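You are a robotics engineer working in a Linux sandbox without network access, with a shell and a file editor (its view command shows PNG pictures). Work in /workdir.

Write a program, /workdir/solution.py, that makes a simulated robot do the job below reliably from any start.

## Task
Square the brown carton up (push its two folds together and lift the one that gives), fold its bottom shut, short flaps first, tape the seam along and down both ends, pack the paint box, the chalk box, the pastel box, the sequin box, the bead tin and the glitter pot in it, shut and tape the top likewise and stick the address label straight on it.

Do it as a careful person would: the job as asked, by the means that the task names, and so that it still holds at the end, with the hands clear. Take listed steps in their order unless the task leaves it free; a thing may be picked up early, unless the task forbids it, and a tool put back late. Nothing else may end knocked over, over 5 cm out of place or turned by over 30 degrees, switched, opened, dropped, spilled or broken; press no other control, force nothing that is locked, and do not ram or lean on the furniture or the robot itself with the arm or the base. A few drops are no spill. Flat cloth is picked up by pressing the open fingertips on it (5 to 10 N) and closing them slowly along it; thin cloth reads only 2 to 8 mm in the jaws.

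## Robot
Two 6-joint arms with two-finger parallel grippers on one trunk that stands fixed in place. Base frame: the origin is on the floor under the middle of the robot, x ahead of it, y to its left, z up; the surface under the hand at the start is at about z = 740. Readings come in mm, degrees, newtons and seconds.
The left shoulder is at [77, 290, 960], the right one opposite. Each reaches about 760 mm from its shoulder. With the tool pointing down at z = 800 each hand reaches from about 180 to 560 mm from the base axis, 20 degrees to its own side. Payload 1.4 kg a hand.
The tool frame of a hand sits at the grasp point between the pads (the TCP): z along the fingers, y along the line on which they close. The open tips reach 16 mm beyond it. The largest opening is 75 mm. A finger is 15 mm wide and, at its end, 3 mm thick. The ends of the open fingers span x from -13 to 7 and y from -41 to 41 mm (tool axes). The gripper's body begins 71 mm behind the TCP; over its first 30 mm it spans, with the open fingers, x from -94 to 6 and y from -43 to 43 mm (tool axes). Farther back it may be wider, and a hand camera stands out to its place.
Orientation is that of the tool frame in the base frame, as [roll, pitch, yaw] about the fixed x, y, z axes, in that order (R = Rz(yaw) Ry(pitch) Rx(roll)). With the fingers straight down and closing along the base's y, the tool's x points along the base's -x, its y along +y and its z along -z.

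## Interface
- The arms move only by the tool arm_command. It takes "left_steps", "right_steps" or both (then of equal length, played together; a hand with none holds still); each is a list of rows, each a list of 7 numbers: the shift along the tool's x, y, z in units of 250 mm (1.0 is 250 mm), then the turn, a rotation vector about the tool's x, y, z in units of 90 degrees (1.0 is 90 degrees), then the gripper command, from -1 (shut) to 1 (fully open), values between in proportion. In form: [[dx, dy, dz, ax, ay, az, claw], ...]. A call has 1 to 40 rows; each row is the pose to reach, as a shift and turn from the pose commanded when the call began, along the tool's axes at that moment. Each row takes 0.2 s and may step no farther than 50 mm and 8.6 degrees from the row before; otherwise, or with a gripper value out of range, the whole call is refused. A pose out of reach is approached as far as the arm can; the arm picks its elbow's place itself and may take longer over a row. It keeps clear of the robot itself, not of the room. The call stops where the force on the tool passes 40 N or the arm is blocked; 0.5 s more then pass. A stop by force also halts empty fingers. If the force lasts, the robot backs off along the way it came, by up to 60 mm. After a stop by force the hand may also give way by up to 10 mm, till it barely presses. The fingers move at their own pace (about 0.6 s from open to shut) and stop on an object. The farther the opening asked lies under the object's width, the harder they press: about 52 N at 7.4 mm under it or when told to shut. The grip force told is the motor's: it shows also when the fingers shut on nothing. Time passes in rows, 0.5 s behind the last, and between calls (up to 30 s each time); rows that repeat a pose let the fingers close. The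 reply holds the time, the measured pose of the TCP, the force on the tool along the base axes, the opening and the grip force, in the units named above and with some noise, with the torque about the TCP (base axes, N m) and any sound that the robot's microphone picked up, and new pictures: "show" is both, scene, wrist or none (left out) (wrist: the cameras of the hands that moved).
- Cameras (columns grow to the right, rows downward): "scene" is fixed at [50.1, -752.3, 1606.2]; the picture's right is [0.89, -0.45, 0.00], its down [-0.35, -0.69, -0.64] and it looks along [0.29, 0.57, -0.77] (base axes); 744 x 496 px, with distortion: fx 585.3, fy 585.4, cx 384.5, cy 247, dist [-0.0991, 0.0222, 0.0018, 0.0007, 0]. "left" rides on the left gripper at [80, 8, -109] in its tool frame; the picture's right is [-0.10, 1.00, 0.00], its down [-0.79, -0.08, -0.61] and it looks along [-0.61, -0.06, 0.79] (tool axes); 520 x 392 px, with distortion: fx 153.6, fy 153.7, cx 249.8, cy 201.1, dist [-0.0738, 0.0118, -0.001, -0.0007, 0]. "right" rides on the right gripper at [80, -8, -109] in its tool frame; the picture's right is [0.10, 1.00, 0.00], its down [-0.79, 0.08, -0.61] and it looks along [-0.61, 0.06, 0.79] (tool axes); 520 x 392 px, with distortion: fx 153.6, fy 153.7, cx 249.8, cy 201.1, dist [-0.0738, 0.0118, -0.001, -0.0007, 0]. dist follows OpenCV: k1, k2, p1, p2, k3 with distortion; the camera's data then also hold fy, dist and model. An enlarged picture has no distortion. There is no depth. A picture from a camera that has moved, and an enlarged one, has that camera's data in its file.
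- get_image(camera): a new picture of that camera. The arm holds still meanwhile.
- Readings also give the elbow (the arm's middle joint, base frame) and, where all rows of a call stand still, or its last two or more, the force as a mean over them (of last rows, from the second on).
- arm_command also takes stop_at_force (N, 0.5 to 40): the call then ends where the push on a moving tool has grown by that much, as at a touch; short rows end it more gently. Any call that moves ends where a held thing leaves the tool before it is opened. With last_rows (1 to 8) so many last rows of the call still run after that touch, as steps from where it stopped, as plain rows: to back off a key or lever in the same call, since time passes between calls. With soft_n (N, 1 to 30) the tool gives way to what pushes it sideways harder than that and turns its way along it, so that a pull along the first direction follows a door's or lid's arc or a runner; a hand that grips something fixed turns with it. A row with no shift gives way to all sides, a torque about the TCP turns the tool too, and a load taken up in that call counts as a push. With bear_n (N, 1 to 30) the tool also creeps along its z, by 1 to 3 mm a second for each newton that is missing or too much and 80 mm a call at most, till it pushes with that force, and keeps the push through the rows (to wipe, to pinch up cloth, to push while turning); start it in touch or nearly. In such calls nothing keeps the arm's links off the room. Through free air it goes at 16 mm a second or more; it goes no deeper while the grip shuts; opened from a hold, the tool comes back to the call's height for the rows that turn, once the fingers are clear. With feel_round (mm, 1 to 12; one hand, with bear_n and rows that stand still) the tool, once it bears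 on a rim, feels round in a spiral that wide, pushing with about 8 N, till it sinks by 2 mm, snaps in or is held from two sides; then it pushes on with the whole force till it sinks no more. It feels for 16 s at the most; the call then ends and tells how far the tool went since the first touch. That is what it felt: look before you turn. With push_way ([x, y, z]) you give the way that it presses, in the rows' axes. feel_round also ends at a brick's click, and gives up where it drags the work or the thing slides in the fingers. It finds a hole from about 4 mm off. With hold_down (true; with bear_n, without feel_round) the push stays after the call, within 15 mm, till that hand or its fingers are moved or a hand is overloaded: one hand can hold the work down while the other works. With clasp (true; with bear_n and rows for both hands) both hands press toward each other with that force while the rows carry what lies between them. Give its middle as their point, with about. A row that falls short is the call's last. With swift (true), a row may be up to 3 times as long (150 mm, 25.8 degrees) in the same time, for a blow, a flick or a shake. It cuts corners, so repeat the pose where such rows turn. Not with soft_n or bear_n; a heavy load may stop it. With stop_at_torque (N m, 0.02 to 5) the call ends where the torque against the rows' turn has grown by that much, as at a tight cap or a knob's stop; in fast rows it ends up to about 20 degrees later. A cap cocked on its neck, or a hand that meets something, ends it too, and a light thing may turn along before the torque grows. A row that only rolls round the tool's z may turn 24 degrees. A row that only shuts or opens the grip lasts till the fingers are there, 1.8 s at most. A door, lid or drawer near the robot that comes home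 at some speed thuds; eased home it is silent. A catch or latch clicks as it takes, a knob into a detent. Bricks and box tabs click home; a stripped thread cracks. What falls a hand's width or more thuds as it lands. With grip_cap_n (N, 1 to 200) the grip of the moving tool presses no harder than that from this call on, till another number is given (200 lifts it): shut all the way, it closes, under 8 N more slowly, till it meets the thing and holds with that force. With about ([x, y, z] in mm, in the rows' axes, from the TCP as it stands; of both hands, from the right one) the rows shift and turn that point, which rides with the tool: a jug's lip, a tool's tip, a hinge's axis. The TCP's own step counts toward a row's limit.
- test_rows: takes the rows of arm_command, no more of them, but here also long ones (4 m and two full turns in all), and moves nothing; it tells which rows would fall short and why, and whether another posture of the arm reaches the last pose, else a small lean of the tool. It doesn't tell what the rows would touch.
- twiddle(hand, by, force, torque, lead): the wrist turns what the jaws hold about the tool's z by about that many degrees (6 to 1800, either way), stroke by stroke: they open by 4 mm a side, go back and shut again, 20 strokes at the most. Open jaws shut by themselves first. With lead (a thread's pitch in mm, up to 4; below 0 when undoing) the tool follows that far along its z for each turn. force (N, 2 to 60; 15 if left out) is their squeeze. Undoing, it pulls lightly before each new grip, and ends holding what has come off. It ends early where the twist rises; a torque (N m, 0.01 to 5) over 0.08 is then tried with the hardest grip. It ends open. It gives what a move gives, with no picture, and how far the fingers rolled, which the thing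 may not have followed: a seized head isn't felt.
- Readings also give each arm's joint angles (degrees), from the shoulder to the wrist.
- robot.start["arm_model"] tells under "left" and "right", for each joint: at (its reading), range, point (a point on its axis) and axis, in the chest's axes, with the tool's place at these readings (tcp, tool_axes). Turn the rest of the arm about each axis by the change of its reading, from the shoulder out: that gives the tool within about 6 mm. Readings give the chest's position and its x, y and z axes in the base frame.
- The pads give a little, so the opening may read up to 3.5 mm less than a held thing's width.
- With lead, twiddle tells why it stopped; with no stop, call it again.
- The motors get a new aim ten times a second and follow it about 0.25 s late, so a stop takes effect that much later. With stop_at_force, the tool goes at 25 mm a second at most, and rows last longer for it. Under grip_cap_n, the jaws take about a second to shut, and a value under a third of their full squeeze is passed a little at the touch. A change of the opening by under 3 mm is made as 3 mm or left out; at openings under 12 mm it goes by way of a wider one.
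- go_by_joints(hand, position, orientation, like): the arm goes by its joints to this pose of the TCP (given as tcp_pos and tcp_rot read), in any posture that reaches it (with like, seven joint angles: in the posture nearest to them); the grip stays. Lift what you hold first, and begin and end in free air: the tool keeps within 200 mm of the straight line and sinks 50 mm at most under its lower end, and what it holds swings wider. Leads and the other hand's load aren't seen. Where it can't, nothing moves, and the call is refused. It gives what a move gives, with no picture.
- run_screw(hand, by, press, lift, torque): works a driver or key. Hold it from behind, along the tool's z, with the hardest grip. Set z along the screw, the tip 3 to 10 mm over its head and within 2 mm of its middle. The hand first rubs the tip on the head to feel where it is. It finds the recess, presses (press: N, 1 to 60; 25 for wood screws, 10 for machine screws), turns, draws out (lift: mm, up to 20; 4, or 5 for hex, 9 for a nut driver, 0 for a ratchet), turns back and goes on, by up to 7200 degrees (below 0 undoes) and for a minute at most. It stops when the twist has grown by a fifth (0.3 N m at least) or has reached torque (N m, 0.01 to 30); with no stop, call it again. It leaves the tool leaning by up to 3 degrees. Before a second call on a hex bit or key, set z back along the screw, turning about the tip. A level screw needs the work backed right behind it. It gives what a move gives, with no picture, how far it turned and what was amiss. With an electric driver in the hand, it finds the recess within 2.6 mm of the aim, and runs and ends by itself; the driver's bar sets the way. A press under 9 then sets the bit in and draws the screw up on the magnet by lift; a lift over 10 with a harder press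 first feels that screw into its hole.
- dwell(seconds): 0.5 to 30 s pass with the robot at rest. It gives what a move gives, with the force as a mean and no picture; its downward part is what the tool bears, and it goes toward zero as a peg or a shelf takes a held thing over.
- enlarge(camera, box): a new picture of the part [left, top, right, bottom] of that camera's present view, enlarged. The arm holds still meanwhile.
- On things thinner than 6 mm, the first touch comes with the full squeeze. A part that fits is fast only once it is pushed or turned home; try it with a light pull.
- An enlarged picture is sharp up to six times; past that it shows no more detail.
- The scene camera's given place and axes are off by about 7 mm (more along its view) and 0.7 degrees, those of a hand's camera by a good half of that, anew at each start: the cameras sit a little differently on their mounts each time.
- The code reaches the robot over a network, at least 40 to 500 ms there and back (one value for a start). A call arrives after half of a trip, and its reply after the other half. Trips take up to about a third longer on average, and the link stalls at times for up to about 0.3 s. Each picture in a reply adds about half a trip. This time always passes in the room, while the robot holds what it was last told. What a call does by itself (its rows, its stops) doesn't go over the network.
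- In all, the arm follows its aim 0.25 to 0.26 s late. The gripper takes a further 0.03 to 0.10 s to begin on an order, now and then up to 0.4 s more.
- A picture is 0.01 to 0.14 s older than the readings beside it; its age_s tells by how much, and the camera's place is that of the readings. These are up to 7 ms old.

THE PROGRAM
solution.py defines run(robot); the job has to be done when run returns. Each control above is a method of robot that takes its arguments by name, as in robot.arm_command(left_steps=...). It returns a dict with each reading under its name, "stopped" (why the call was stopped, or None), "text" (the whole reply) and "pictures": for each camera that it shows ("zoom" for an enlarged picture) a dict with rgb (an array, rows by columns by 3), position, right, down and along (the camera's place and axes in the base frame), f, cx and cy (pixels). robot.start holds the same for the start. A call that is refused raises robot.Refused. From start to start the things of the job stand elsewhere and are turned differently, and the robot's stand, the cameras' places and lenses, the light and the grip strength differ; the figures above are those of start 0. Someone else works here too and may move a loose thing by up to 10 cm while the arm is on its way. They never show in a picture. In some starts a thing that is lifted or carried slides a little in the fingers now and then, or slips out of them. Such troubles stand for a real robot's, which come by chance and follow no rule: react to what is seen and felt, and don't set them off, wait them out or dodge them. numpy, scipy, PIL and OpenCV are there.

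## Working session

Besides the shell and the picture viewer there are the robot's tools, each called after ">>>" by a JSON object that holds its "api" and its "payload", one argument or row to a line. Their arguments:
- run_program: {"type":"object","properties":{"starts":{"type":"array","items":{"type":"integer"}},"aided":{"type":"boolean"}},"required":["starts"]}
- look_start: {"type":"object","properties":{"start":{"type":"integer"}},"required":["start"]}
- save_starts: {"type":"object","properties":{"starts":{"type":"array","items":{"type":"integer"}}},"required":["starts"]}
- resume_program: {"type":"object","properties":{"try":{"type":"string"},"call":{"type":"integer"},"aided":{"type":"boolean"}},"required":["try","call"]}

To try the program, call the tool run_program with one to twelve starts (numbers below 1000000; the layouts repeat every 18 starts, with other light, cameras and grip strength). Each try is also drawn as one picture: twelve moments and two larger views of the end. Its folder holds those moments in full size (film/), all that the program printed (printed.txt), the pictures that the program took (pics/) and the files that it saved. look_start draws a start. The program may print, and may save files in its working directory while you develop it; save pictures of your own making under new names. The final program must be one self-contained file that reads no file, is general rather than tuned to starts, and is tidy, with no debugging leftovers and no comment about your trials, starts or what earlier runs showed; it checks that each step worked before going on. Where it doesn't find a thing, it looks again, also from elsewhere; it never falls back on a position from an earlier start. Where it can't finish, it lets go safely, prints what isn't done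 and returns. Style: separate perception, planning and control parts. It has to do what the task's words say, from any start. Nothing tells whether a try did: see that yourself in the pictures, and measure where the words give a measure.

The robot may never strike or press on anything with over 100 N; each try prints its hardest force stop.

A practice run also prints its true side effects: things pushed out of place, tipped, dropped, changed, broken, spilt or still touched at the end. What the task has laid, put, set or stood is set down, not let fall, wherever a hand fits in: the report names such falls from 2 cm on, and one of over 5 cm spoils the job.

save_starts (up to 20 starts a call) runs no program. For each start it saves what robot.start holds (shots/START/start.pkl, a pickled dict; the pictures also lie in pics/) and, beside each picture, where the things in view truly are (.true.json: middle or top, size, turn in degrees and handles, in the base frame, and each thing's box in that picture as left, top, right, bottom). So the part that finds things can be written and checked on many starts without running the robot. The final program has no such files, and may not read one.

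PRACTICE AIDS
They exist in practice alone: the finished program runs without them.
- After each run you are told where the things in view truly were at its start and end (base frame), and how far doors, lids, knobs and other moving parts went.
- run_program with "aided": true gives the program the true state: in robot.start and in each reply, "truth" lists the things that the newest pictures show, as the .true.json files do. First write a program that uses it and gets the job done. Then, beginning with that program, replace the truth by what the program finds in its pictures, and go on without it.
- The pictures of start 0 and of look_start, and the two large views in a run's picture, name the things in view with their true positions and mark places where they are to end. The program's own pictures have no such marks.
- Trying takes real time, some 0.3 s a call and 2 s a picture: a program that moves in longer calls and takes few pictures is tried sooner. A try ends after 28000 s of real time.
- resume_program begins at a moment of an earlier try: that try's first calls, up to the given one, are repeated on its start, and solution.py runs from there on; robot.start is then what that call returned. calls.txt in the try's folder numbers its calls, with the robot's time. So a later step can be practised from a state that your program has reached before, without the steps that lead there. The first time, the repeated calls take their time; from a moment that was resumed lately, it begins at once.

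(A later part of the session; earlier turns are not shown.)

```bash
cd /workdir && sed -n 1,300p m/h_job.py
```

```text
SHORT_YAW, PACKING_YAW = -5.0, -27.0  # how the carton stands for its short bottom flaps, and for packing and its short top flaps
CREASE_SETS = 20.0  # seconds for which a fold is held
GOODS_BEAR = 35.0  # newtons of grip
FLIP_OFFSET = 38.0  # how far from the middle of its walls the carton is held to be turned over


class Job(Bench):
    def __init__(self, robot):
        super().__init__(robot)
        self.station = self.gun_home = self.grip = None
        self.packed, self.reaches, self.label_laid = [], dict.fromkeys(GOODS, 0), False

    def steps(self):
        def closing(end):
            return [(f'fold the short {end} flaps', self.fold_short_flaps), (f'fold the long {end} flaps', self.fold_long_flaps),
                    (f'tape the {end}', self.tape)]

        return ([('calibrate', self.calibrate), ('find the things', self.survey), ('square the carton up', self.square_up),
                 ('stand it bottom up', self.stand_up)] + closing('bottom') + [('turn the carton over', self.turn_over)]
                + [(f'pack the {good.name}', lambda good=good: self.pack(good)) for good in GOODS]
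                + closing('top') + [('put the tape gun back', self.return_gun), ('stick the label on', self.stick_label)])

    def attempt(self, name, step):
        """Does a step; after a trouble it lets go and begins the step anew, with fresh looks. Tells whether it got done."""
        for again in range(6):
            try:
                if again:
                    self.let_go()
                step()
                return True
            except Exception as trouble:
                print(f'Trying to {name}: {trouble}')
                say('  TROUBLE', self.rig.robot.n, repr(trouble), traceback.format_exc().count('File'), [f.name + ':%d' % f.lineno for f in traceback.extract_tb(trouble.__traceback__)])
        return False

    def stand_back(self):
        self.let_go()
        for hand in HANDS:
            self.park(hand)

    # ------------------------------------------------------------------------------------------------ squaring up
    def square_up(self):
        lifts = itertools.cycle(((0, 0), (-2, 1), (0, 3), (1.5, 4)))
        for attempt in range(9):
            self.see_tube()
            if 84 <= self.tube.shear <= 104:
                return
            if not self.make_room():
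                continue
            if self.tube.shear >= AJAR:
                self.push_over(136, 3 + 2 * attempt)
            else:
                offset, more = next(lifts)
                self.break_open(offset, min(FOLD_GIVES + more, strongest_push(self.tube.frame)))
        raise Trouble('the carton does not stay square')

    def make_room(self):
        """Moves the tape gun from where the right hand has to go, or the tube to a better place; tells if neither was needed."""
        cramped = squaring_room(self.planner, self.tube.frame).min() < (0 if self.tube.shear < FLAT else -20)
        goal = plan_tube_place(self.planner, self.tube) if cramped else self.tube.frame
        room = [Box.spanning(goal, (-70, -LENGTH / 2 - WIDTH - 35, 0), (70, 0, 100))] + Tube(goal, 2).boxes() * int(cramped)
        if any((box.distance(apply_each(self.gun, GUN_BALLS[:, :3])) < GUN_BALLS[:, 3]).any() for box in room):
            self.reach_gun()
            self.move_gun(room + self.tube.boxes())
        elif cramped:
            self.drag(plan_tube_drag(self.planner, self.tube, goal), WIDTH * sin(self.tube.shear))
            self.set_tube(Tube(goal, self.tube.shear / 2))
        else:
            return True
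        return False

    def break_open(self, offset, force):
        """Pushes the two folds together and lifts the right one as it gives. `offset` is added to the right tips' height."""
        left, right, across = self.arms['left'], self.arms['right'], self.tube.frame[:3, 1]
        stop, low_stop = plan_stop(self.planner, self.tube, self.tube.shear < FLAT), plan_stop(self.planner, self.tube, False)
        lift, forces = plan_lift(self.planner, self.tube, force)

        def squeeze(tool, push):
            holding = low_stop[1] if tool[2, 3] > TABLE + 150 else stop[1]
            self.move({'left': Path.through(holding, -min(8 + push @ across, 20) * EZ - max(push @ across - 7, 0) * across),
                       'right': Path.through(tool, push)}, step=6, turn=3, hold=2)
            return apply(tool, FINGERTIP) - right.tip

        self.go('left', stop[0], 0)
        self.go('right', lift[0], 0)
        self.move({'left': raised(stop[1], 12), 'right': raised(lift[1], 12)}, step=12)
        self.move({'left': Path.through(stop[1], -5 * EZ), 'right': Path.through(lift[1], -4 * EZ)}, step=3, hold=2)
        arc, trim = raised(lift[2:], right.tip[2] - TABLE + offset), 0
        for _ in range(3):
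            trim += 0.7 * (squeeze(shifted(arc[0], trim * EZ - 10 * across), 0 * across)[2] - trim)
        arc = shifted(arc, -across * (across @ squeeze(raised(arc[0], trim), 4 * across)))
        reached = next((k for k in range(len(arc)) if norm(squeeze(raised(arc[k], trim / (1 + k)), forces[k])) > 25), len(arc) - 1)
        say('   spans', reached, norm(left.tip - right.tip))
        if reached > 7 and norm(left.tip - right.tip) < LENGTH + WIDTH - 38:
            self.rig.wait(3)
            self.move({'right': shifted(arc[reached:7:-1], 8 * (EZ - across))}, step=8)
            self.set_tube(self.tube._replace(shear=45))
        else:
            for tool in arc[reached::-2]:
                squeeze(tool, 5 * across)
        self.move({'left': raised(left.goal, 4), 'right': shifted(right.goal, -20 * across)}, step=6)
        self.move({'left': low_stop[2], 'right': raised(right.goal, 50)}, step=12)

    def push_over(self, shear, seconds):
        """Leans the tube well past square and holds it there, since it springs back."""
        shears = np.r_[np.linspace(min(self.tube.shear, 90) - 6, 96, 5), STOP_UNTIL, 114, 124, shear]
        stop, (push, forces) = plan_stop(self.planner, self.tube, False), plan_shear(self.planner, self.tube, shears, FULL_OPENING)
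        self.go('left', stop[0], 0)
        self.go('right', push[0], FULL_OPENING)
        self.move({'left': raised(stop[1], 12), 'right': push[1]}, step=12)
        self.move({'left': Path.through(stop[1], -4 * EZ)}, step=3, hold=1)
        self.move({'right': Path.through(push[2:8], forces[2:8])}, step=10, hold=2)
        self.move({'left': stop[2]}, step=15)
        self.set_tube(self.tube._replace(shear=STOP_UNTIL))
        self.park('left')
        self.move({'right': Path.through(push[8:], forces[8:])}, step=6, hold=2)
        self.rig.wait(seconds)
        self.move({'right': Path.through(push[:5:-1], forces[:5:-1] / 2)}, step=8)
        self.move({'right': shifted(push[6], rotate(self.tube.frame, ((0, -35, 20), (0, -80, 50))))}, step=12)
        self.set_tube(self.tube._replace(shear=90))

    # ------------------------------------------------------------------------------------------------ carrying the carton
    def carry(self, frames, rolls, half, body, spin, weight=0.7):
        """Takes the carton between the fingertips of both hands through these frames and rolls, and lets go of it."""
        def carton_at(frames, rolls):
            return [Box.spanning(turned(frames, EY, rolls), *body)]

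        plans = {hand: plan_clasp(self.planner, hand, frames, rolls, half, spin, carton_at) for hand in HANDS}
        for hand in HANDS:
            self.go(hand, plans[hand][0], 0)
        self.move({hand: plans[hand][1] for hand in HANDS}, step=15)
        squeeze = {hand: -SIDE[hand] * (6 + weight / 2) * frames[:, :3, 1] for hand in HANDS}
        self.move({hand: Path.through(plans[hand][2], squeeze[hand][0]) for hand in HANDS}, step=5, hold=2)
        across = apply(inv(frames[0]), self.arms['left'].tip) - apply(inv(frames[0]), self.arms['right'].tip)
        gripped = np.all(np.abs(across - 2 * half * EY) < (25, 12, 25))
        if gripped:
            self.move({hand: Path.through(plans[hand][3:-3], squeeze[hand][1:-1] + EZ * weight / 2) for hand in HANDS}, step=10, turn=4)
            self.move({hand: Path.through(plans[hand][-3], squeeze[hand][-1]) for hand in HANDS}, step=5, hold=2)
        out = [-2, -1] if gripped else [1, 0]
        self.move({hand: plans[hand][out] for hand in HANDS}, step=8)
        return gripped

    def stand_up(self):
        for _ in range(3):
            if self.carton is None:
                self.square_up()
                self.station = plan_station(self.planner, self.sheet)
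                grasp = self.tube.frame @ pose(vec(0, -cos(self.tube.shear), sin(self.tube.shear)) * WIDTH / 2 + EZ * CARD / 2)
                goal = level_pose(*self.station, TABLE, SHORT_YAW)
                frames = np.concatenate([raised(grasp, vec(0, 25)), raised(goal, vec(*[175] * 7, ON_FLAPS + 8, ON_FLAPS - 3))])
                size = vec(ON_FLAPS, (LENGTH + CARD) / 2, (WIDTH + CARD) / 2)
                if not self.carry(frames, np.r_[0, 0, np.linspace(0, 92, 7), 92, 92], size[1], (-size, size), -35):
                    continue
                self.set_carton(Carton(goal, ON_FLAPS, np.zeros(4)))
            self.see_carton()
            if self.carton.flaps.max() < 35:
                return
            self.set_tube(Tube(self.carton.frame, 90))
            self.carton = None
        raise Trouble('the carton could not be stood up')

    def turn_over(self):
        """Rolls the carton end over end, held by its long walls near the open end; its weight takes it the last of the way."""
        height = ON_FLAPS - FLIP_OFFSET
        size = vec((LENGTH + CARD) / 2, (WIDTH + CARD) / 2)
        for _ in range(4):
            if self.carton.middle == ON_BOTTOM:
                return self.turn_to(self.open_place())
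            self.see_carton()
            grasp = turned(self.carton.facing(45).frame, EZ, -90)
            goal = level_pose(*self.station, TABLE, -18)
            down = ON_BOTTOM + FLIP_OFFSET
            frames = np.concatenate([raised(grasp, height + vec(0, 25)), raised(goal, vec(*[185] * 11, down + 25, down - 3))])
            rolls = -np.r_[0, 0, np.linspace(0, 150, 11), 150, 150]
            if self.carry(frames, rolls, size[1], ((*-size, -height), (*size, down)), 15):
                self.set_carton(Carton(turned(goal, EZ, 90), ON_BOTTOM, np.zeros(4)))
        raise Trouble('the carton could not be taken by its sides')

    def open_place(self):
        """Where the carton belongs until its short flaps are folded."""
        if self.carton.middle == ON_FLAPS:
            return level_pose(*self.station, TABLE, SHORT_YAW)
        return level_pose(*packing_place(self.station, self.planner.edges), TABLE, PACKING_YAW)

    def turn_to(self, goal):
        """Slides the open carton to this frame and keeps it square, held by its upright long flaps.

        A flap bends before the carton follows it, so a pull that has fallen short is repeated to a point beyond the goal.
        """
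        beyond = None
        for attempt in range(6):
            self.see_carton()
            self.set_carton(self.carton.facing(yaw_of(goal)))
            distance, angle = gap(self.carton.frame, goal)
            if abs(self.carton.skew) > 8.5 and angle < 25:
                plans, result = plan_unskew(self.planner, self.carton, 8 + 6 * attempt), self.carton._replace(skew=0.0)
            elif distance > 16 + 3 * attempt or angle > 5:
                beyond = np.zeros(3) if beyond is None else capped(beyond + 0.8 * place_of(goal - self.carton.frame), 28)
                plans, result = dict([plan_turn(self.planner, self.carton, shifted(goal, beyond))]), self.carton._replace(frame=goal)
            else:
                return
            for hand, poses in plans.items():
                self.pinch_flap(hand, poses)
            self.move({hand: poses[2:-1] for hand, poses in plans.items()}, step=10, turn=3, hold=2)
            self.set_carton(result)
            for hand in plans:
                self.release_flap(hand)
        raise Trouble('the carton could not be set right')

    def pinch_flap(self, hand, poses):
        self.go(hand, poses, 44)
        self.move({hand: poses[1]}, step=12, hold=1)
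        if self.rig.shut(hand) < 1:
            self.rig.grip(hand, 44)
            raise Trouble('the fingers missed the flap')

    def release_flap(self, hand):
        self.move({hand: self.arms[hand].goal}, hold=1)
        self.rig.grip(hand, 44)
        self.move({hand: raised(self.arms[hand].goal, 60)}, step=15)
        self.rig.shut(hand)

    def drag(self, plans, give=0.0):
        """Slides a thing under the fingertips, which go through these poses. It may first give way by `give`."""
        for hand, poses in plans.items():
            self.press(hand, poses[0], 8, 35 + give)
        pulls = {hand: 2.5 * unit(np.diff(apply(poses, FINGERTIP), axis=0)) - 8 * EZ for hand, poses in plans.items()}
        self.follow({hand: zip(plans[hand][1:], pulls[hand], itertools.repeat(-EZ)) for hand in plans}, 20, step=8, hold=1)
        self.move({hand: raised(self.arms[hand].tool, vec(0, 5, 40)) for hand in plans}, step=8)

    def slide_to(self, goal, tolerance):
        """Slides the carton to this frame, clasped by its short walls or its long ones. If neither can be clasped, it stays."""
        clasps = [(0, vec(WIDTH + CARD, LENGTH + CARD) / 2), (-90, vec(LENGTH + CARD, WIDTH + CARD) / 2)]
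        clasps, height = clasps[::-1 if self.carton.middle == ON_FLAPS else 1], self.carton.middle + 27
        for _ in range(6):
            self.set_carton(self.carton.facing(yaw_of(goal)))
            distance, angle = gap(self.carton.frame, goal)
            if distance < tolerance and angle < 0.3 * tolerance or not clasps:
                return
            turn, size = clasps[0]
            frames = turned(raised(between(self.carton.frame, goal, np.r_[0, np.linspace(0, 1, 7)]), height), EZ, turn)
            try:
                if self.carry(frames, np.zeros(8), size[1], ((*-size, -height), (*size, self.carton.top - height)), 0, 0):
                    self.set_carton(self.carton._replace(frame=goal))
            except NoRoom:
                clasps.pop(0)
            self.see_carton()
        raise Trouble('the carton could not be slid into place')

    # ------------------------------------------------------------------------------------------------ folding
    def fold(self, sides, last):
        """Folds two opposite flaps to this angle, one with each hand so that the pushes cancel, and holds them till the creases set."""
        sides, flaps = list(sides), self.carton.flaps.copy()
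        angles = np.linspace(np.clip(flaps[sides] - 10, 0, 60), last, int(last / 11))
        plans = {hand: plan_fold(self.planner, hand, self.carton, k, own) for hand, k, own in zip(HANDS, sides, angles.T)}
        for hand, (poses, _) in plans.items():
            self.go(hand, poses[0], 0)
        self.move({hand: poses[1] for hand, (poses, _) in plans.items()}, step=12)
        reached = self.follow({hand: zip(poses[2:], forces[2:]) for hand, (poses, forces) in plans.items()}, 12, step=8, hold=1)
        if reached == len(angles):
            self.rig.wait(CREASE_SETS)
        self.move({hand: poses[:reached + 2][::-1] for hand, (poses, _) in plans.items()}, step=14)
        flaps[sides] = 0.6 * angles[max(reached - 1, 0)]
        self.set_carton(self.carton._replace(flaps=flaps))

    def fold_short_flaps(self):
        for _ in range(3):
            self.turn_to(self.open_place())
            self.fold((0, 2), 149)
            self.see_carton()
            if self.carton.flaps[[0, 2]].min() > 70:
                return
        raise Trouble('the short flaps do not stay down')

    def fold_long_flaps(self):
        self.obstacles['packed'] = []
        place = level_pose(*self.station, TABLE, taping_yaw(self.carton, self.station))
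        for _ in range(4):
            self.see_carton(low='left')
            bent = self.carton.flaps[[1, 3]]
            if bent.max() < 25:
                self.turn_to(place)
            else:
                self.slide_to(place, 32)
            if bent.min() > 43:
                return
            self.fold((3, 1), 90)
        raise Trouble('the long flaps do not stay bent')

    # ------------------------------------------------------------------------------------------------ the tape gun
    def reach_gun(self):
        """Looks for the gun, and pulls it nearer if its handle lies out of reach."""
        for _ in range(3):
            self.see_gun()
            if max(plan_gun_grasp(self.planner, self.gun, grip)[1] for grip in (TAPING_GRIP, TURNING_GRIP)) > -6:
                return
            self.gun_home = self.gun if self.gun_home is None else self.gun_home
            self.drag({'right': plan_gun_pull(self.planner, self.gun)})
        raise Trouble('the tape gun lies out of reach')
```

```bash
cd /workdir && sed -n 301,600p m/h_job.py
```

```text
    def take_gun(self, nominal):
        """Grips the lying gun by its handle and lifts it."""
        for _ in range(3):
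            self.grip = plan_gun_grasp(self.planner, self.gun, nominal)[0]
            grasp = self.gun @ gun_grip(self.grip)
            self.go('right', raised(grasp, vec(70, 0)), 52)
            found = find_gun([self.rig.look('right', outline(gun_boxes(self.gun)))], self.gun)
            distance, angle = gap(found.value @ gun_grip(self.grip), grasp)
            if found.agreement > 0.4 and distance < 20 and angle < 8:
                self.set_gun(found.value)
                grasp = self.gun @ gun_grip(self.grip)
                self.move({'right': raised(grasp, vec(45, 0))}, step=10, hold=2)
                if abs(self.rig.shut('right') - 21) < 4:
                    self.gun_home = self.gun if self.gun_home is None else self.gun_home
                    self.lift('right', gun_load(self.grip), 90 * EZ)
                    self.obstacles['gun'] = []
                    return self.measure_grip()
                self.rig.grip('right', 52)
                self.move({'right': raised(grasp, 70)}, step=12)
            self.reach_gun()
        raise Trouble('the tape gun could not be gripped')

    def measure_grip(self):
        """The handle may slide in the fingers: sees how it lies in them now, if the camera is on the roll's side."""
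        arm = self.arms['right']
        if arm.opening < 15:
            raise Trouble('the tape gun has slipped out')
        if self.grip[3] == TAPING_GRIP[3]:
            view = self.rig.look('right', drum(arm.tool @ inv(gun_grip(self.grip)) @ HUB, 65, 0, 1))
            found = find_grip(view, arm.tool, self.grip)
            say('   grip', self.grip, found)
            if found is not None:
                self.grip, arm.load = found, gun_load(found)

    def lay_gun(self, place):
        self.go('right', raised(place @ gun_grip(self.grip), vec(70, 0)))
        self.measure_grip()
        grasp = place @ gun_grip(self.grip)
        self.set_down('right', grasp, 52)
        self.move({'right': raised(grasp, 70)}, step=12)
        self.set_gun(place)
        self.rig.shut('right')

    def move_gun(self, keep_clear):
        """Lays the gun clear of these boxes, and turned so that it can be taken for taping."""
        place = plan_gun_place(self.planner, self.gun, keep_clear)
        self.take_gun(TURNING_GRIP)
        self.lay_gun(place)

    def fetch_gun(self):
        """Takes the gun with the camera on the roller's side, after turning it on the table if the wrist needs that."""
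        for _ in range(3):
            self.reach_gun()
            if plan_gun_grasp(self.planner, self.gun, TAPING_GRIP)[1] >= -2:
                return self.take_gun(TAPING_GRIP)
            self.move_gun([block((*self.station - 165, TABLE), (*self.station + 165, 900))])
        raise Trouble('the tape gun could not be turned')

    def return_gun(self):
        for _ in range(3):
            self.reach_gun()
            distance, angle = gap(self.gun @ pose(GUN_CENTRE), self.gun_home @ pose(GUN_CENTRE))
            if distance < 20 and angle < 10:
                return
            self.take_gun(TURNING_GRIP)
            self.lay_gun(self.gun_home)
        raise Trouble('the tape gun is not back in its place')

    # ------------------------------------------------------------------------------------------------ taping
    def hold_seam(self):
        """The left fingers press both long flaps flat."""
        self.fold_long_flaps()
        poses, openings, forces = plan_seam_hold(self.planner, self.carton, min(self.carton.flaps[[1, 3]].min() - 3, 75))
        self.go('left', poses, FULL_OPENING)
        self.move({'left': poses[1]}, step=10, hold=1)
        for tool, opening, force in zip(poses[2:], openings[2:], forces[2:]):
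            self.move({'left': Path.through(tool, -force * EZ)}, step=6, hold=1, opening=opening)
        self.move({'left': Path.through(poses[-1], -22 * EZ)}, step=6, hold=2)
        self.set_carton(self.carton._replace(flaps=np.full(4, 90.0)))
        self.see_carton(['right'], low='right')
        if self.carton.flaps[[1, 3]].min() < 76:
            raise Trouble('the long flaps do not go down')
        self.set_carton(self.carton._replace(flaps=np.full(4, 90.0)))

    def press(self, hand, tool, force, height=35.0):
        self.go(hand, raised(tool, height), 0)
        self.move({hand: raised(tool, 8)}, step=10)
        self.move({hand: Path.through(tool, -force * EZ)}, step=4, hold=2)

    def lift_off(self, hand, height=35):
        self.move({hand: raised(self.arms[hand].goal, vec(3, height))}, step=8)

    def roll(self, tracker, stations, steady=True):
        """Takes the roller through stations: y, z, the handle's slope, and the push along y and z.

        Tape that is laid is heard to come off the roll; where it is not, the roller presses harder.
        """
        tracker.point, silent = place_of(inv(gun_grip(self.grip))), 0
        for y, z, slope, *push in stations:
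            tool, self.rig.heard = taping_pose(self.carton, y, z, slope) @ gun_grip(self.grip), ''
            force = rotate(self.carton.frame, (0, *push)) * (1 + 0.15 * min(silent, 3))
            for _ in range(3):
                self.move({'right': tracker.path(tool, force, force * steady)}, step=8, turn=3, hold=1)
                e = rotate(inv(self.carton.frame), apply(self.arms['right'].tool, tracker.point) - apply(self.arms['right'].goal, tracker.point))
                say('   roll', self.rig.robot.n, vec(y, z, slope).round(), 'off', e.round(), 'shift', rotate(inv(self.carton.frame), tracker.shift).round(), 'trim', rotate(inv(self.carton.frame), tracker.trim), self.rig.heard)
                if not steady or tracker.learn() < 5:
                    break
            silent = 0 if 'rip' in self.rig.heard else silent + 1
            if steady and y - self.roller_place(tracker)[0] > 28:
                raise Trouble('the roller is caught')

    def roller_place(self, tracker):
        """How far the roller is along the seam, and how high over the top."""
        _, y, z = apply(inv(self.carton.frame), apply(self.arms['right'].tool, tracker.point) - tracker.shift)
        return y, z - self.carton.top

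    def mount_edge(self, tracker, wall):
        """Raises the roller till it has got from the wall onto the top; pressed down any sooner, it would shove the carton."""
        for z in (10, 15, 21, 27):
            self.roll(tracker, [(-wall + 16, z, UPRIGHT, 1.2, -1.2)], False)
            if self.roller_place(tracker)[0] > -wall + 15:
                return
        raise Trouble('the roller does not get onto the top')

    def pass_edge(self, tracker, wall):
        """Rolls on till the roller has sunk over the far edge; pulled toward the wall any sooner, it would run back along the top."""
        for aim_at in wall + vec(-12, -6, 0, 7, 14):
            self.roll(tracker, [(aim_at, ROLLER, LEANING, 0, -5)], False)
            y, z = self.roller_place(tracker)
            if y > wall - 14 and z < 5:
                return
        raise Trouble('the roller does not get over the edge')

    def tape(self):
        self.hold_seam()
        self.fetch_gun()
        gun_place, wall = self.gun, (LENGTH + CARD) / 2 + ROLLER
        ys = vec(-55, 0, 40, 80, 120, wall, wall)
        gun_way = taping_pose(self.carton, ys, vec(*[ROLLER] * 5, -10, -DOWN_THE_ENDS), slope_at(ys)) @ gun_grip(self.grip)
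        side = plan_press(self.planner, 'left', raised(self.carton.frame, self.carton.top), [(59, 87, 0)], (-140, 38, -20), gun_way)[0]
        self.go('right', taping_pose(self.carton, -wall - 22, 25, UPRIGHT) @ gun_grip(self.grip))
        self.measure_grip()
        tracker = Tracker(self.arms['right'], gain=0.6)
        self.roll(tracker, [(-wall - 14, -DOWN_THE_ENDS, UPRIGHT, 0, 0)])
        self.roll(tracker, [(-wall, z, UPRIGHT, 4.5, 0) for z in np.linspace(-DOWN_THE_ENDS, -12, 4)])
        self.roll(tracker, [(-wall, -4, UPRIGHT, 3.8, 0)], False)
        self.mount_edge(tracker, wall)
        self.roll(tracker, [(y, ROLLER, UPRIGHT, 0, -5.5) for y in (-112, -95, -76)])
        self.lift_off('left')
        self.press('left', side, 22)
        for ys in (np.linspace(-55, 30, 5), np.linspace(50, 112, 4)):
            self.measure_grip()
            self.roll(tracker, [(y, ROLLER, slope_at(y), 0, -5.5) for y in ys])
        self.pass_edge(tracker, wall)
        self.roll(tracker, [(wall - 4, 9, LEANING, -3.5, -3.5), (wall, -1, LEANING, -4.5, 0)], False)
        self.roll(tracker, [(wall, z, LEANING, -5, 0) for z in np.linspace(-10, -DOWN_THE_ENDS, 4)])
        self.roll(tracker, [(wall + out, z, slope, 0, 0) for out, z, slope in ((14, -DOWN_THE_ENDS, 42), (23, -38, 62), (29, 5, 78), (30, 68, 80))], False)
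        self.lift_off('left', 60)
        self.lay_gun(gun_place)
        self.check_tape()

    def check_tape(self):
        self.see_carton(low='left')
        if self.carton.flaps[[1, 3]].min() < 76:
            raise Trouble('the tape does not hold the flaps')
        views = []
        for pitch, turn in ((35, 32), (48, 15), (28, 48)):
            views += [self.view_along_seam('left', pitch), self.view_of_far_end(pitch - 10, turn)]
            say('   tape', taped_shares(views, self.carton))
            if min(taped_shares(views, self.carton)) > 0.85:
                return
        raise Trouble('the tape does not run along the whole seam and down both ends')

    # ------------------------------------------------------------------------------------------------ packing
    def pack(self, good):
        """A good that has been lifted before may have slipped into the carton."""
        if self.obstacles[good.name] or not self.is_in_carton(good):
            self.fetch(good)
        self.packed.append(good)

    def fetch(self, good):
        """The less room a grip leaves, the fewer times it is tried before the good is set where it is easier to take."""
        for _ in range(6):
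            self.turn_to(self.open_place())
            self.obstacles['packed'] = [other.box(packed_pose(self.carton, other)) for other in self.packed]
            self.see_good(good)
            pick = plan_pick(self.planner, good, self.goods[good], packed_pose(self.carton, good, 9))
            say('   pick', pick.margin, pick.width, pick.here[:3, 2] * 57)
            self.reaches[good] += 1
            if pick.margin < min(3 * self.reaches[good] - 11, 0):
                self.bring_nearer(good)
            elif self.take(good, pick):
                return self.put(pick, plan_way_in(self.planner, pick, self.carton))
        raise Trouble(f'the {good.name} could not be packed')

    def bring_nearer(self, good):
        """Sets a good that is too far away or hemmed in where it is easy to take; the carton makes way if need be."""
        carton = self.carton.boxes()
        for attempt in range(3):
            pick = plan_pick(self.planner, good, self.goods[good], plan_staging(self.planner, good, carton), True)
            say('   stage', pick.margin, pick.width, pick.here[:3, 2] * 57)
            if pick.margin >= -5 - 2 * attempt:
                break
            if attempt == 2:
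                raise Trouble(f'the {good.name} lies out of reach')
            self.turn_to(plan_aside(self.planner, self.carton, place_of(self.goods[good])))
        if self.take(good, pick):
            self.put(pick, raised(pick.there, vec(60, 30)))
            self.set_good(good, pick.there @ inv(pick.grip))
            self.reaches[good] = 0

    def take(self, good, pick):
        """Grips and lifts the good, if a last look shows it in its place; tells whether it did."""
        frame = self.goods[good]
        self.go('left', backed(pick.here, vec(70, 0)), min(pick.width + 20, FULL_OPENING))
        found = find_good([self.rig.look('left', drum(frame, 70, 0, 30))], good, frame, 12)
        shift = place_of(found.value - frame)
        say('   last look', shift, '%.2f %.2f' % found[1:], _d(found.value, self.rig.robot.fresh.get(good.name)))
        if found.agreement < 0.25 or norm(shift) > 14:
            return False
        self.move({'left': backed(shifted(pick.here, shift), vec(35, 0))}, step=10, hold=2)
        self.rig.shut('left', GOODS_BEAR)
        self.rig.wait(0.5)
        self.check_grip('left', pick.width)
        self.lift('left', good_load(good, pick), -70 * pick.here[:3, 2])
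        self.obstacles[good.name] = []
        return True

    def put(self, pick, way):
        """Takes the good down this way, sets it down and comes back up."""
        self.go('left', np.concatenate([way, [pick.there]]))
        self.check_grip('left', pick.width)
        for first in range(1, len(way), 4):
            self.move({'left': way[first:first + 4]}, step=12, turn=3, hold=1)
            self.check_grip('left', pick.width)
            if gap(self.arms['left'].tool, self.arms['left'].goal)[0] > 20:
                raise Trouble('the left hand is caught on its way down')
        self.set_down('left', pick.there, pick.width + 7)
        self.move({'left': way[::-1]}, step=12, turn=4)
        self.rig.shut('left')

    # ------------------------------------------------------------------------------------------------ the label
    def stick_label(self):
        if not self.label_laid:
            self.see_label()
            self.see_carton()
            self.slide_to(labelling_place(self.station, self.label), 20)
            self.lay_label(self.take_label())
        label = self.see_label_over_carton(label_place(self.carton), 0)
        for tool in plan_press(self.planner, 'left', label, vec((38, 0, -38), 0, 0), (-120, 50, 0)):
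            self.press('left', tool, 8)
            self.lift_off('left')

    def take_label(self):
        """Pinches the label's free end and peels it off the feeder; tells the hand's roll."""
        self.see_label()
        roll, poses = plan_label_pinch(self.planner, self.label, label_place(self.carton))
        self.go('right', poses, 30)
        self.move({'right': poses[1]}, step=8, hold=2)
        self.move({'right': poses[2]}, step=5, hold=2)
        self.rig.shut('right')
        self.lift('right', label_load(roll), 60 * EZ)
        return roll

    def lay_label(self, roll):
        """Lays the label down far end first. The left hand holds that end while the right one lets go."""
        right, place = self.arms['right'], label_place(self.carton)
        held = inv(label_tool(pose(), LABEL_PINCH, 0, 0, roll))
        self.go('right', label_tool(label_place(self.carton, -1), *LAYING[0], roll))
        aimed = place @ inv(self.see_label_over_carton(right.tool @ held, 8)) @ right.tool @ held
        way = label_tool(aimed, *LAYING.T, roll)
        press = plan_press(self.planner, 'left', place, [(35, 0, 0)], (-120, 45, 0), way[-1:])[0]
        self.go('right', way)
        self.go('left', raised(press, 90), 0)
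        self.move({'right': way[:2]}, step=8, hold=3)
        self.move({'right': way[2:]}, step=4, turn=3, hold=2)
        self.press('left', press, 8)
        self.label_laid, right.load = True, NO_LOAD
        self.rig.grip('right', 12)
        self.move({'right': label_tool(aimed, vec(-95, -110), vec(22, 70), 24, roll)}, step=6)
        self.lift_off('left')
        self.rig.shut('right')


def run(robot):
    job = Job(robot)
    steps = job.steps()
    for index, (name, step) in enumerate(steps):
        if not job.attempt(name, step):
            print('Not done: ' + '; '.join(name for name, _ in steps[index:]))
            break
    else:
        print('The carton is packed, taped and labelled.')
    job.attempt('take the hands clear', job.stand_back)
```

```bash
cd /workdir && sed -n 1,112p m/e_plan.py; python3 -c "import black" ; python3 -c "import pyflakes"; python3 -c "import yapf"; python3 -c "import autopep8"
```

```text
# ====================================================================================================== planning
class Path(namedtuple('Path', 'poses wrenches')):
    """Tool poses, each with the force and torque (N m, about the TCP) that the tool is to exert there."""

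    @classmethod
    def through(cls, poses, force=(0, 0, 0), at=FINGERTIP):
        poses = np.reshape(poses, (-1, 4, 4))
        force = np.broadcast_to(np.asarray(force, float), (len(poses), 3))
        return cls(poses, np.hstack([force, np.cross(rotate(poses, at), force) / 1000]))

    def then(self, other):
        return Path(np.concatenate([self.poses, other.poses]), np.concatenate([self.wrenches, other.wrenches]))

    def part(self, first, last=None):
        return Path(self.poses[first:last], self.wrenches[first:last])

    def divided(self, counts):
        """The same path with each leg cut into so many steps."""
        legs = [(k, np.arange(1, n + 1) / n) for k, n in enumerate(counts)]
        poses = [between(*self.poses[k:k + 2], share) for k, share in legs]
        wrenches = [self.wrenches[k] + np.outer(share, self.wrenches[k + 1] - self.wrenches[k]) for k, share in legs]
        return self.part(0, 1).then(Path(np.concatenate(poses), np.concatenate(wrenches)))


Load = namedtuple('Load', 'balls centre weight width')  # what a hand holds, in its tool frame
NO_LOAD = Load(np.zeros((0, 4)), np.zeros(3), 0.0, 0.0)


class Gauge:
    """Measures how far an arm stays from the things, from the robot and from the other arm, less an allowance."""

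    def __init__(self, hand, carried, boxes, other, touching):
        self.hand, self.carried, self.boxes, self.other = hand, carried, boxes, other
        self.first = TIP_BALLS if touching else 0

    def __call__(self, q):
        centres, radii = arm_balls(self.hand, q, self.carried)
        near = centres[..., self.first:, :]
        padded = radii[self.first:] + np.minimum(0.04 * norm(near - centres[..., :1, :]), 12)
        low, high = near.reshape(-1, 3).min(0), near.reshape(-1, 3).max(0)
        free = near[..., 2] - TABLE
        for box in self.boxes:
            corners = box.corners().reshape(-1, 3)
            if np.all(corners.min(0) < high + 80) and np.all(corners.max(0) > low - 80):
                free = np.minimum(free, box.distance(near))
        for box in TRUNK_BOXES:
            free[..., :-UPPER_ARM_BALLS] = np.minimum(free[..., :-UPPER_ARM_BALLS], box.distance(near[..., :-UPPER_ARM_BALLS, :]) - 12)
        free = (free - padded).min(-1)
        n, m = len(self.carried), FOREARM_BALLS + UPPER_ARM_BALLS - 2
        own = self.apart((centres[..., :n, :], radii[:n]), (centres[..., -m:, :], radii[-m:]))
        free = np.minimum(free, own - 8)
        return free if self.other is None else np.minimum(free, self.from_other(q))

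    def from_other(self, q):
        return self.apart(arm_balls(self.hand, q, self.carried), self.other) - 20

    @staticmethod
    def apart(some, others):
        (a, ra), (b, rb) = some, others
        squares = (a * a).sum(-1)[..., :, None] + (b * b).sum(-1)[..., None, :] - 2 * a @ np.swapaxes(b, -1, -2)
        return (np.sqrt(np.maximum(squares, 0)) - ra[:, None] - rb).min((-1, -2))


class Planner:
    """Finds tool poses, and ways between them, that the arms reach without touching anything."""
    ROOM = 4.0  # degrees to be left to the joints' ends

    def __init__(self, arms):
        self.arms, self.obstacles, self.edges = arms, {}, None

    def boxes(self, without):
        return [box for name, some in self.obstacles.items() if name not in without for box in some]

    def gauge(self, hand, opening=None, touching=False, without=(), boxes=(), other=True):
        """`other`: the other arm as it stands (True), not at all (None), or at all of given tool poses."""
        arm, second = self.arms[hand], self.arms[OTHER[hand]]
        if other is not None:
            poses = second.goal[None] if other is True else other
            centres, radii = arm_balls(second.hand, inverse(second.hand, poses)[0], second.balls())
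            other = centres.reshape(-1, 3), np.tile(radii, len(poses))
        return Gauge(hand, arm.balls(opening, loaded=not touching), list(boxes) + self.boxes(without), other, touching)

    def reach(self, hand, poses):
        """The margin that these poses leave to the joints' ends and to the robot's body."""
        q, room = inverse(hand, poses)
        return min(room.min() - self.ROOM, self.gauge(hand, 0, touching=True, without=self.obstacles, other=None)(q).min())

    def choose(self, gauge, build, centre, spread, cost=None, rounds=5):
        """The parameters near `centre` whose poses, build(parameters)[:, waypoint], are easiest; and the margin left."""
        centre, spread = np.asarray(centre, float), np.asarray(spread, float)

        def margins(tried):
            poses = build(tried)
            q, room = inverse(gauge.hand, poses)
            return room.min(-1) - self.ROOM, gauge(q).min(-1), poses

        def merit(tried):
            room, free, poses = margins(tried)
            ease = sum(4 * np.minimum(m, 0) + 6 * np.tanh(np.maximum(m, 0) / 8) for m in (room, free))
            return ease - (((tried - centre) / spread) ** 2).sum(-1) - (cost(poses) if cost else 0)

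        best, _ = search(merit, centre, spread, rounds)
        return best, min(float(m[0]) for m in margins(best[None])[:2])

    def solve(self, gauge, build, centre, spread, what, cost=None, least=-3.0):
        """The easiest parameters and their poses; raises Trouble if even they leave too little room."""
        for widen in (1, 2):
            best, margin = self.choose(gauge, build, centre, widen * np.asarray(spread, float), cost, 3 + widen * len(centre) // 2)
            if margin >= least:
                return best, build(best[None])[0]
        raise NoRoom(f'the {gauge.hand} arm has no room to {what}')
Traceback (most recent call last):
  File "<string>", line 1, in <module>
    import black
ModuleNotFoundError: No module named 'black'
Traceback (most recent call last):
  File "<string>", line 1, in <module>
    import pyflakes
ModuleNotFoundError: No module named 'pyflakes'
Traceback (most recent call last):
  File "<string>", line 1, in <module>
    import yapf
ModuleNotFoundError: No module named 'yapf'
Traceback (most recent call last):
  File "<string>", line 1, in <module>
    import autopep8
ModuleNotFoundError: No module named 'autopep8'
```

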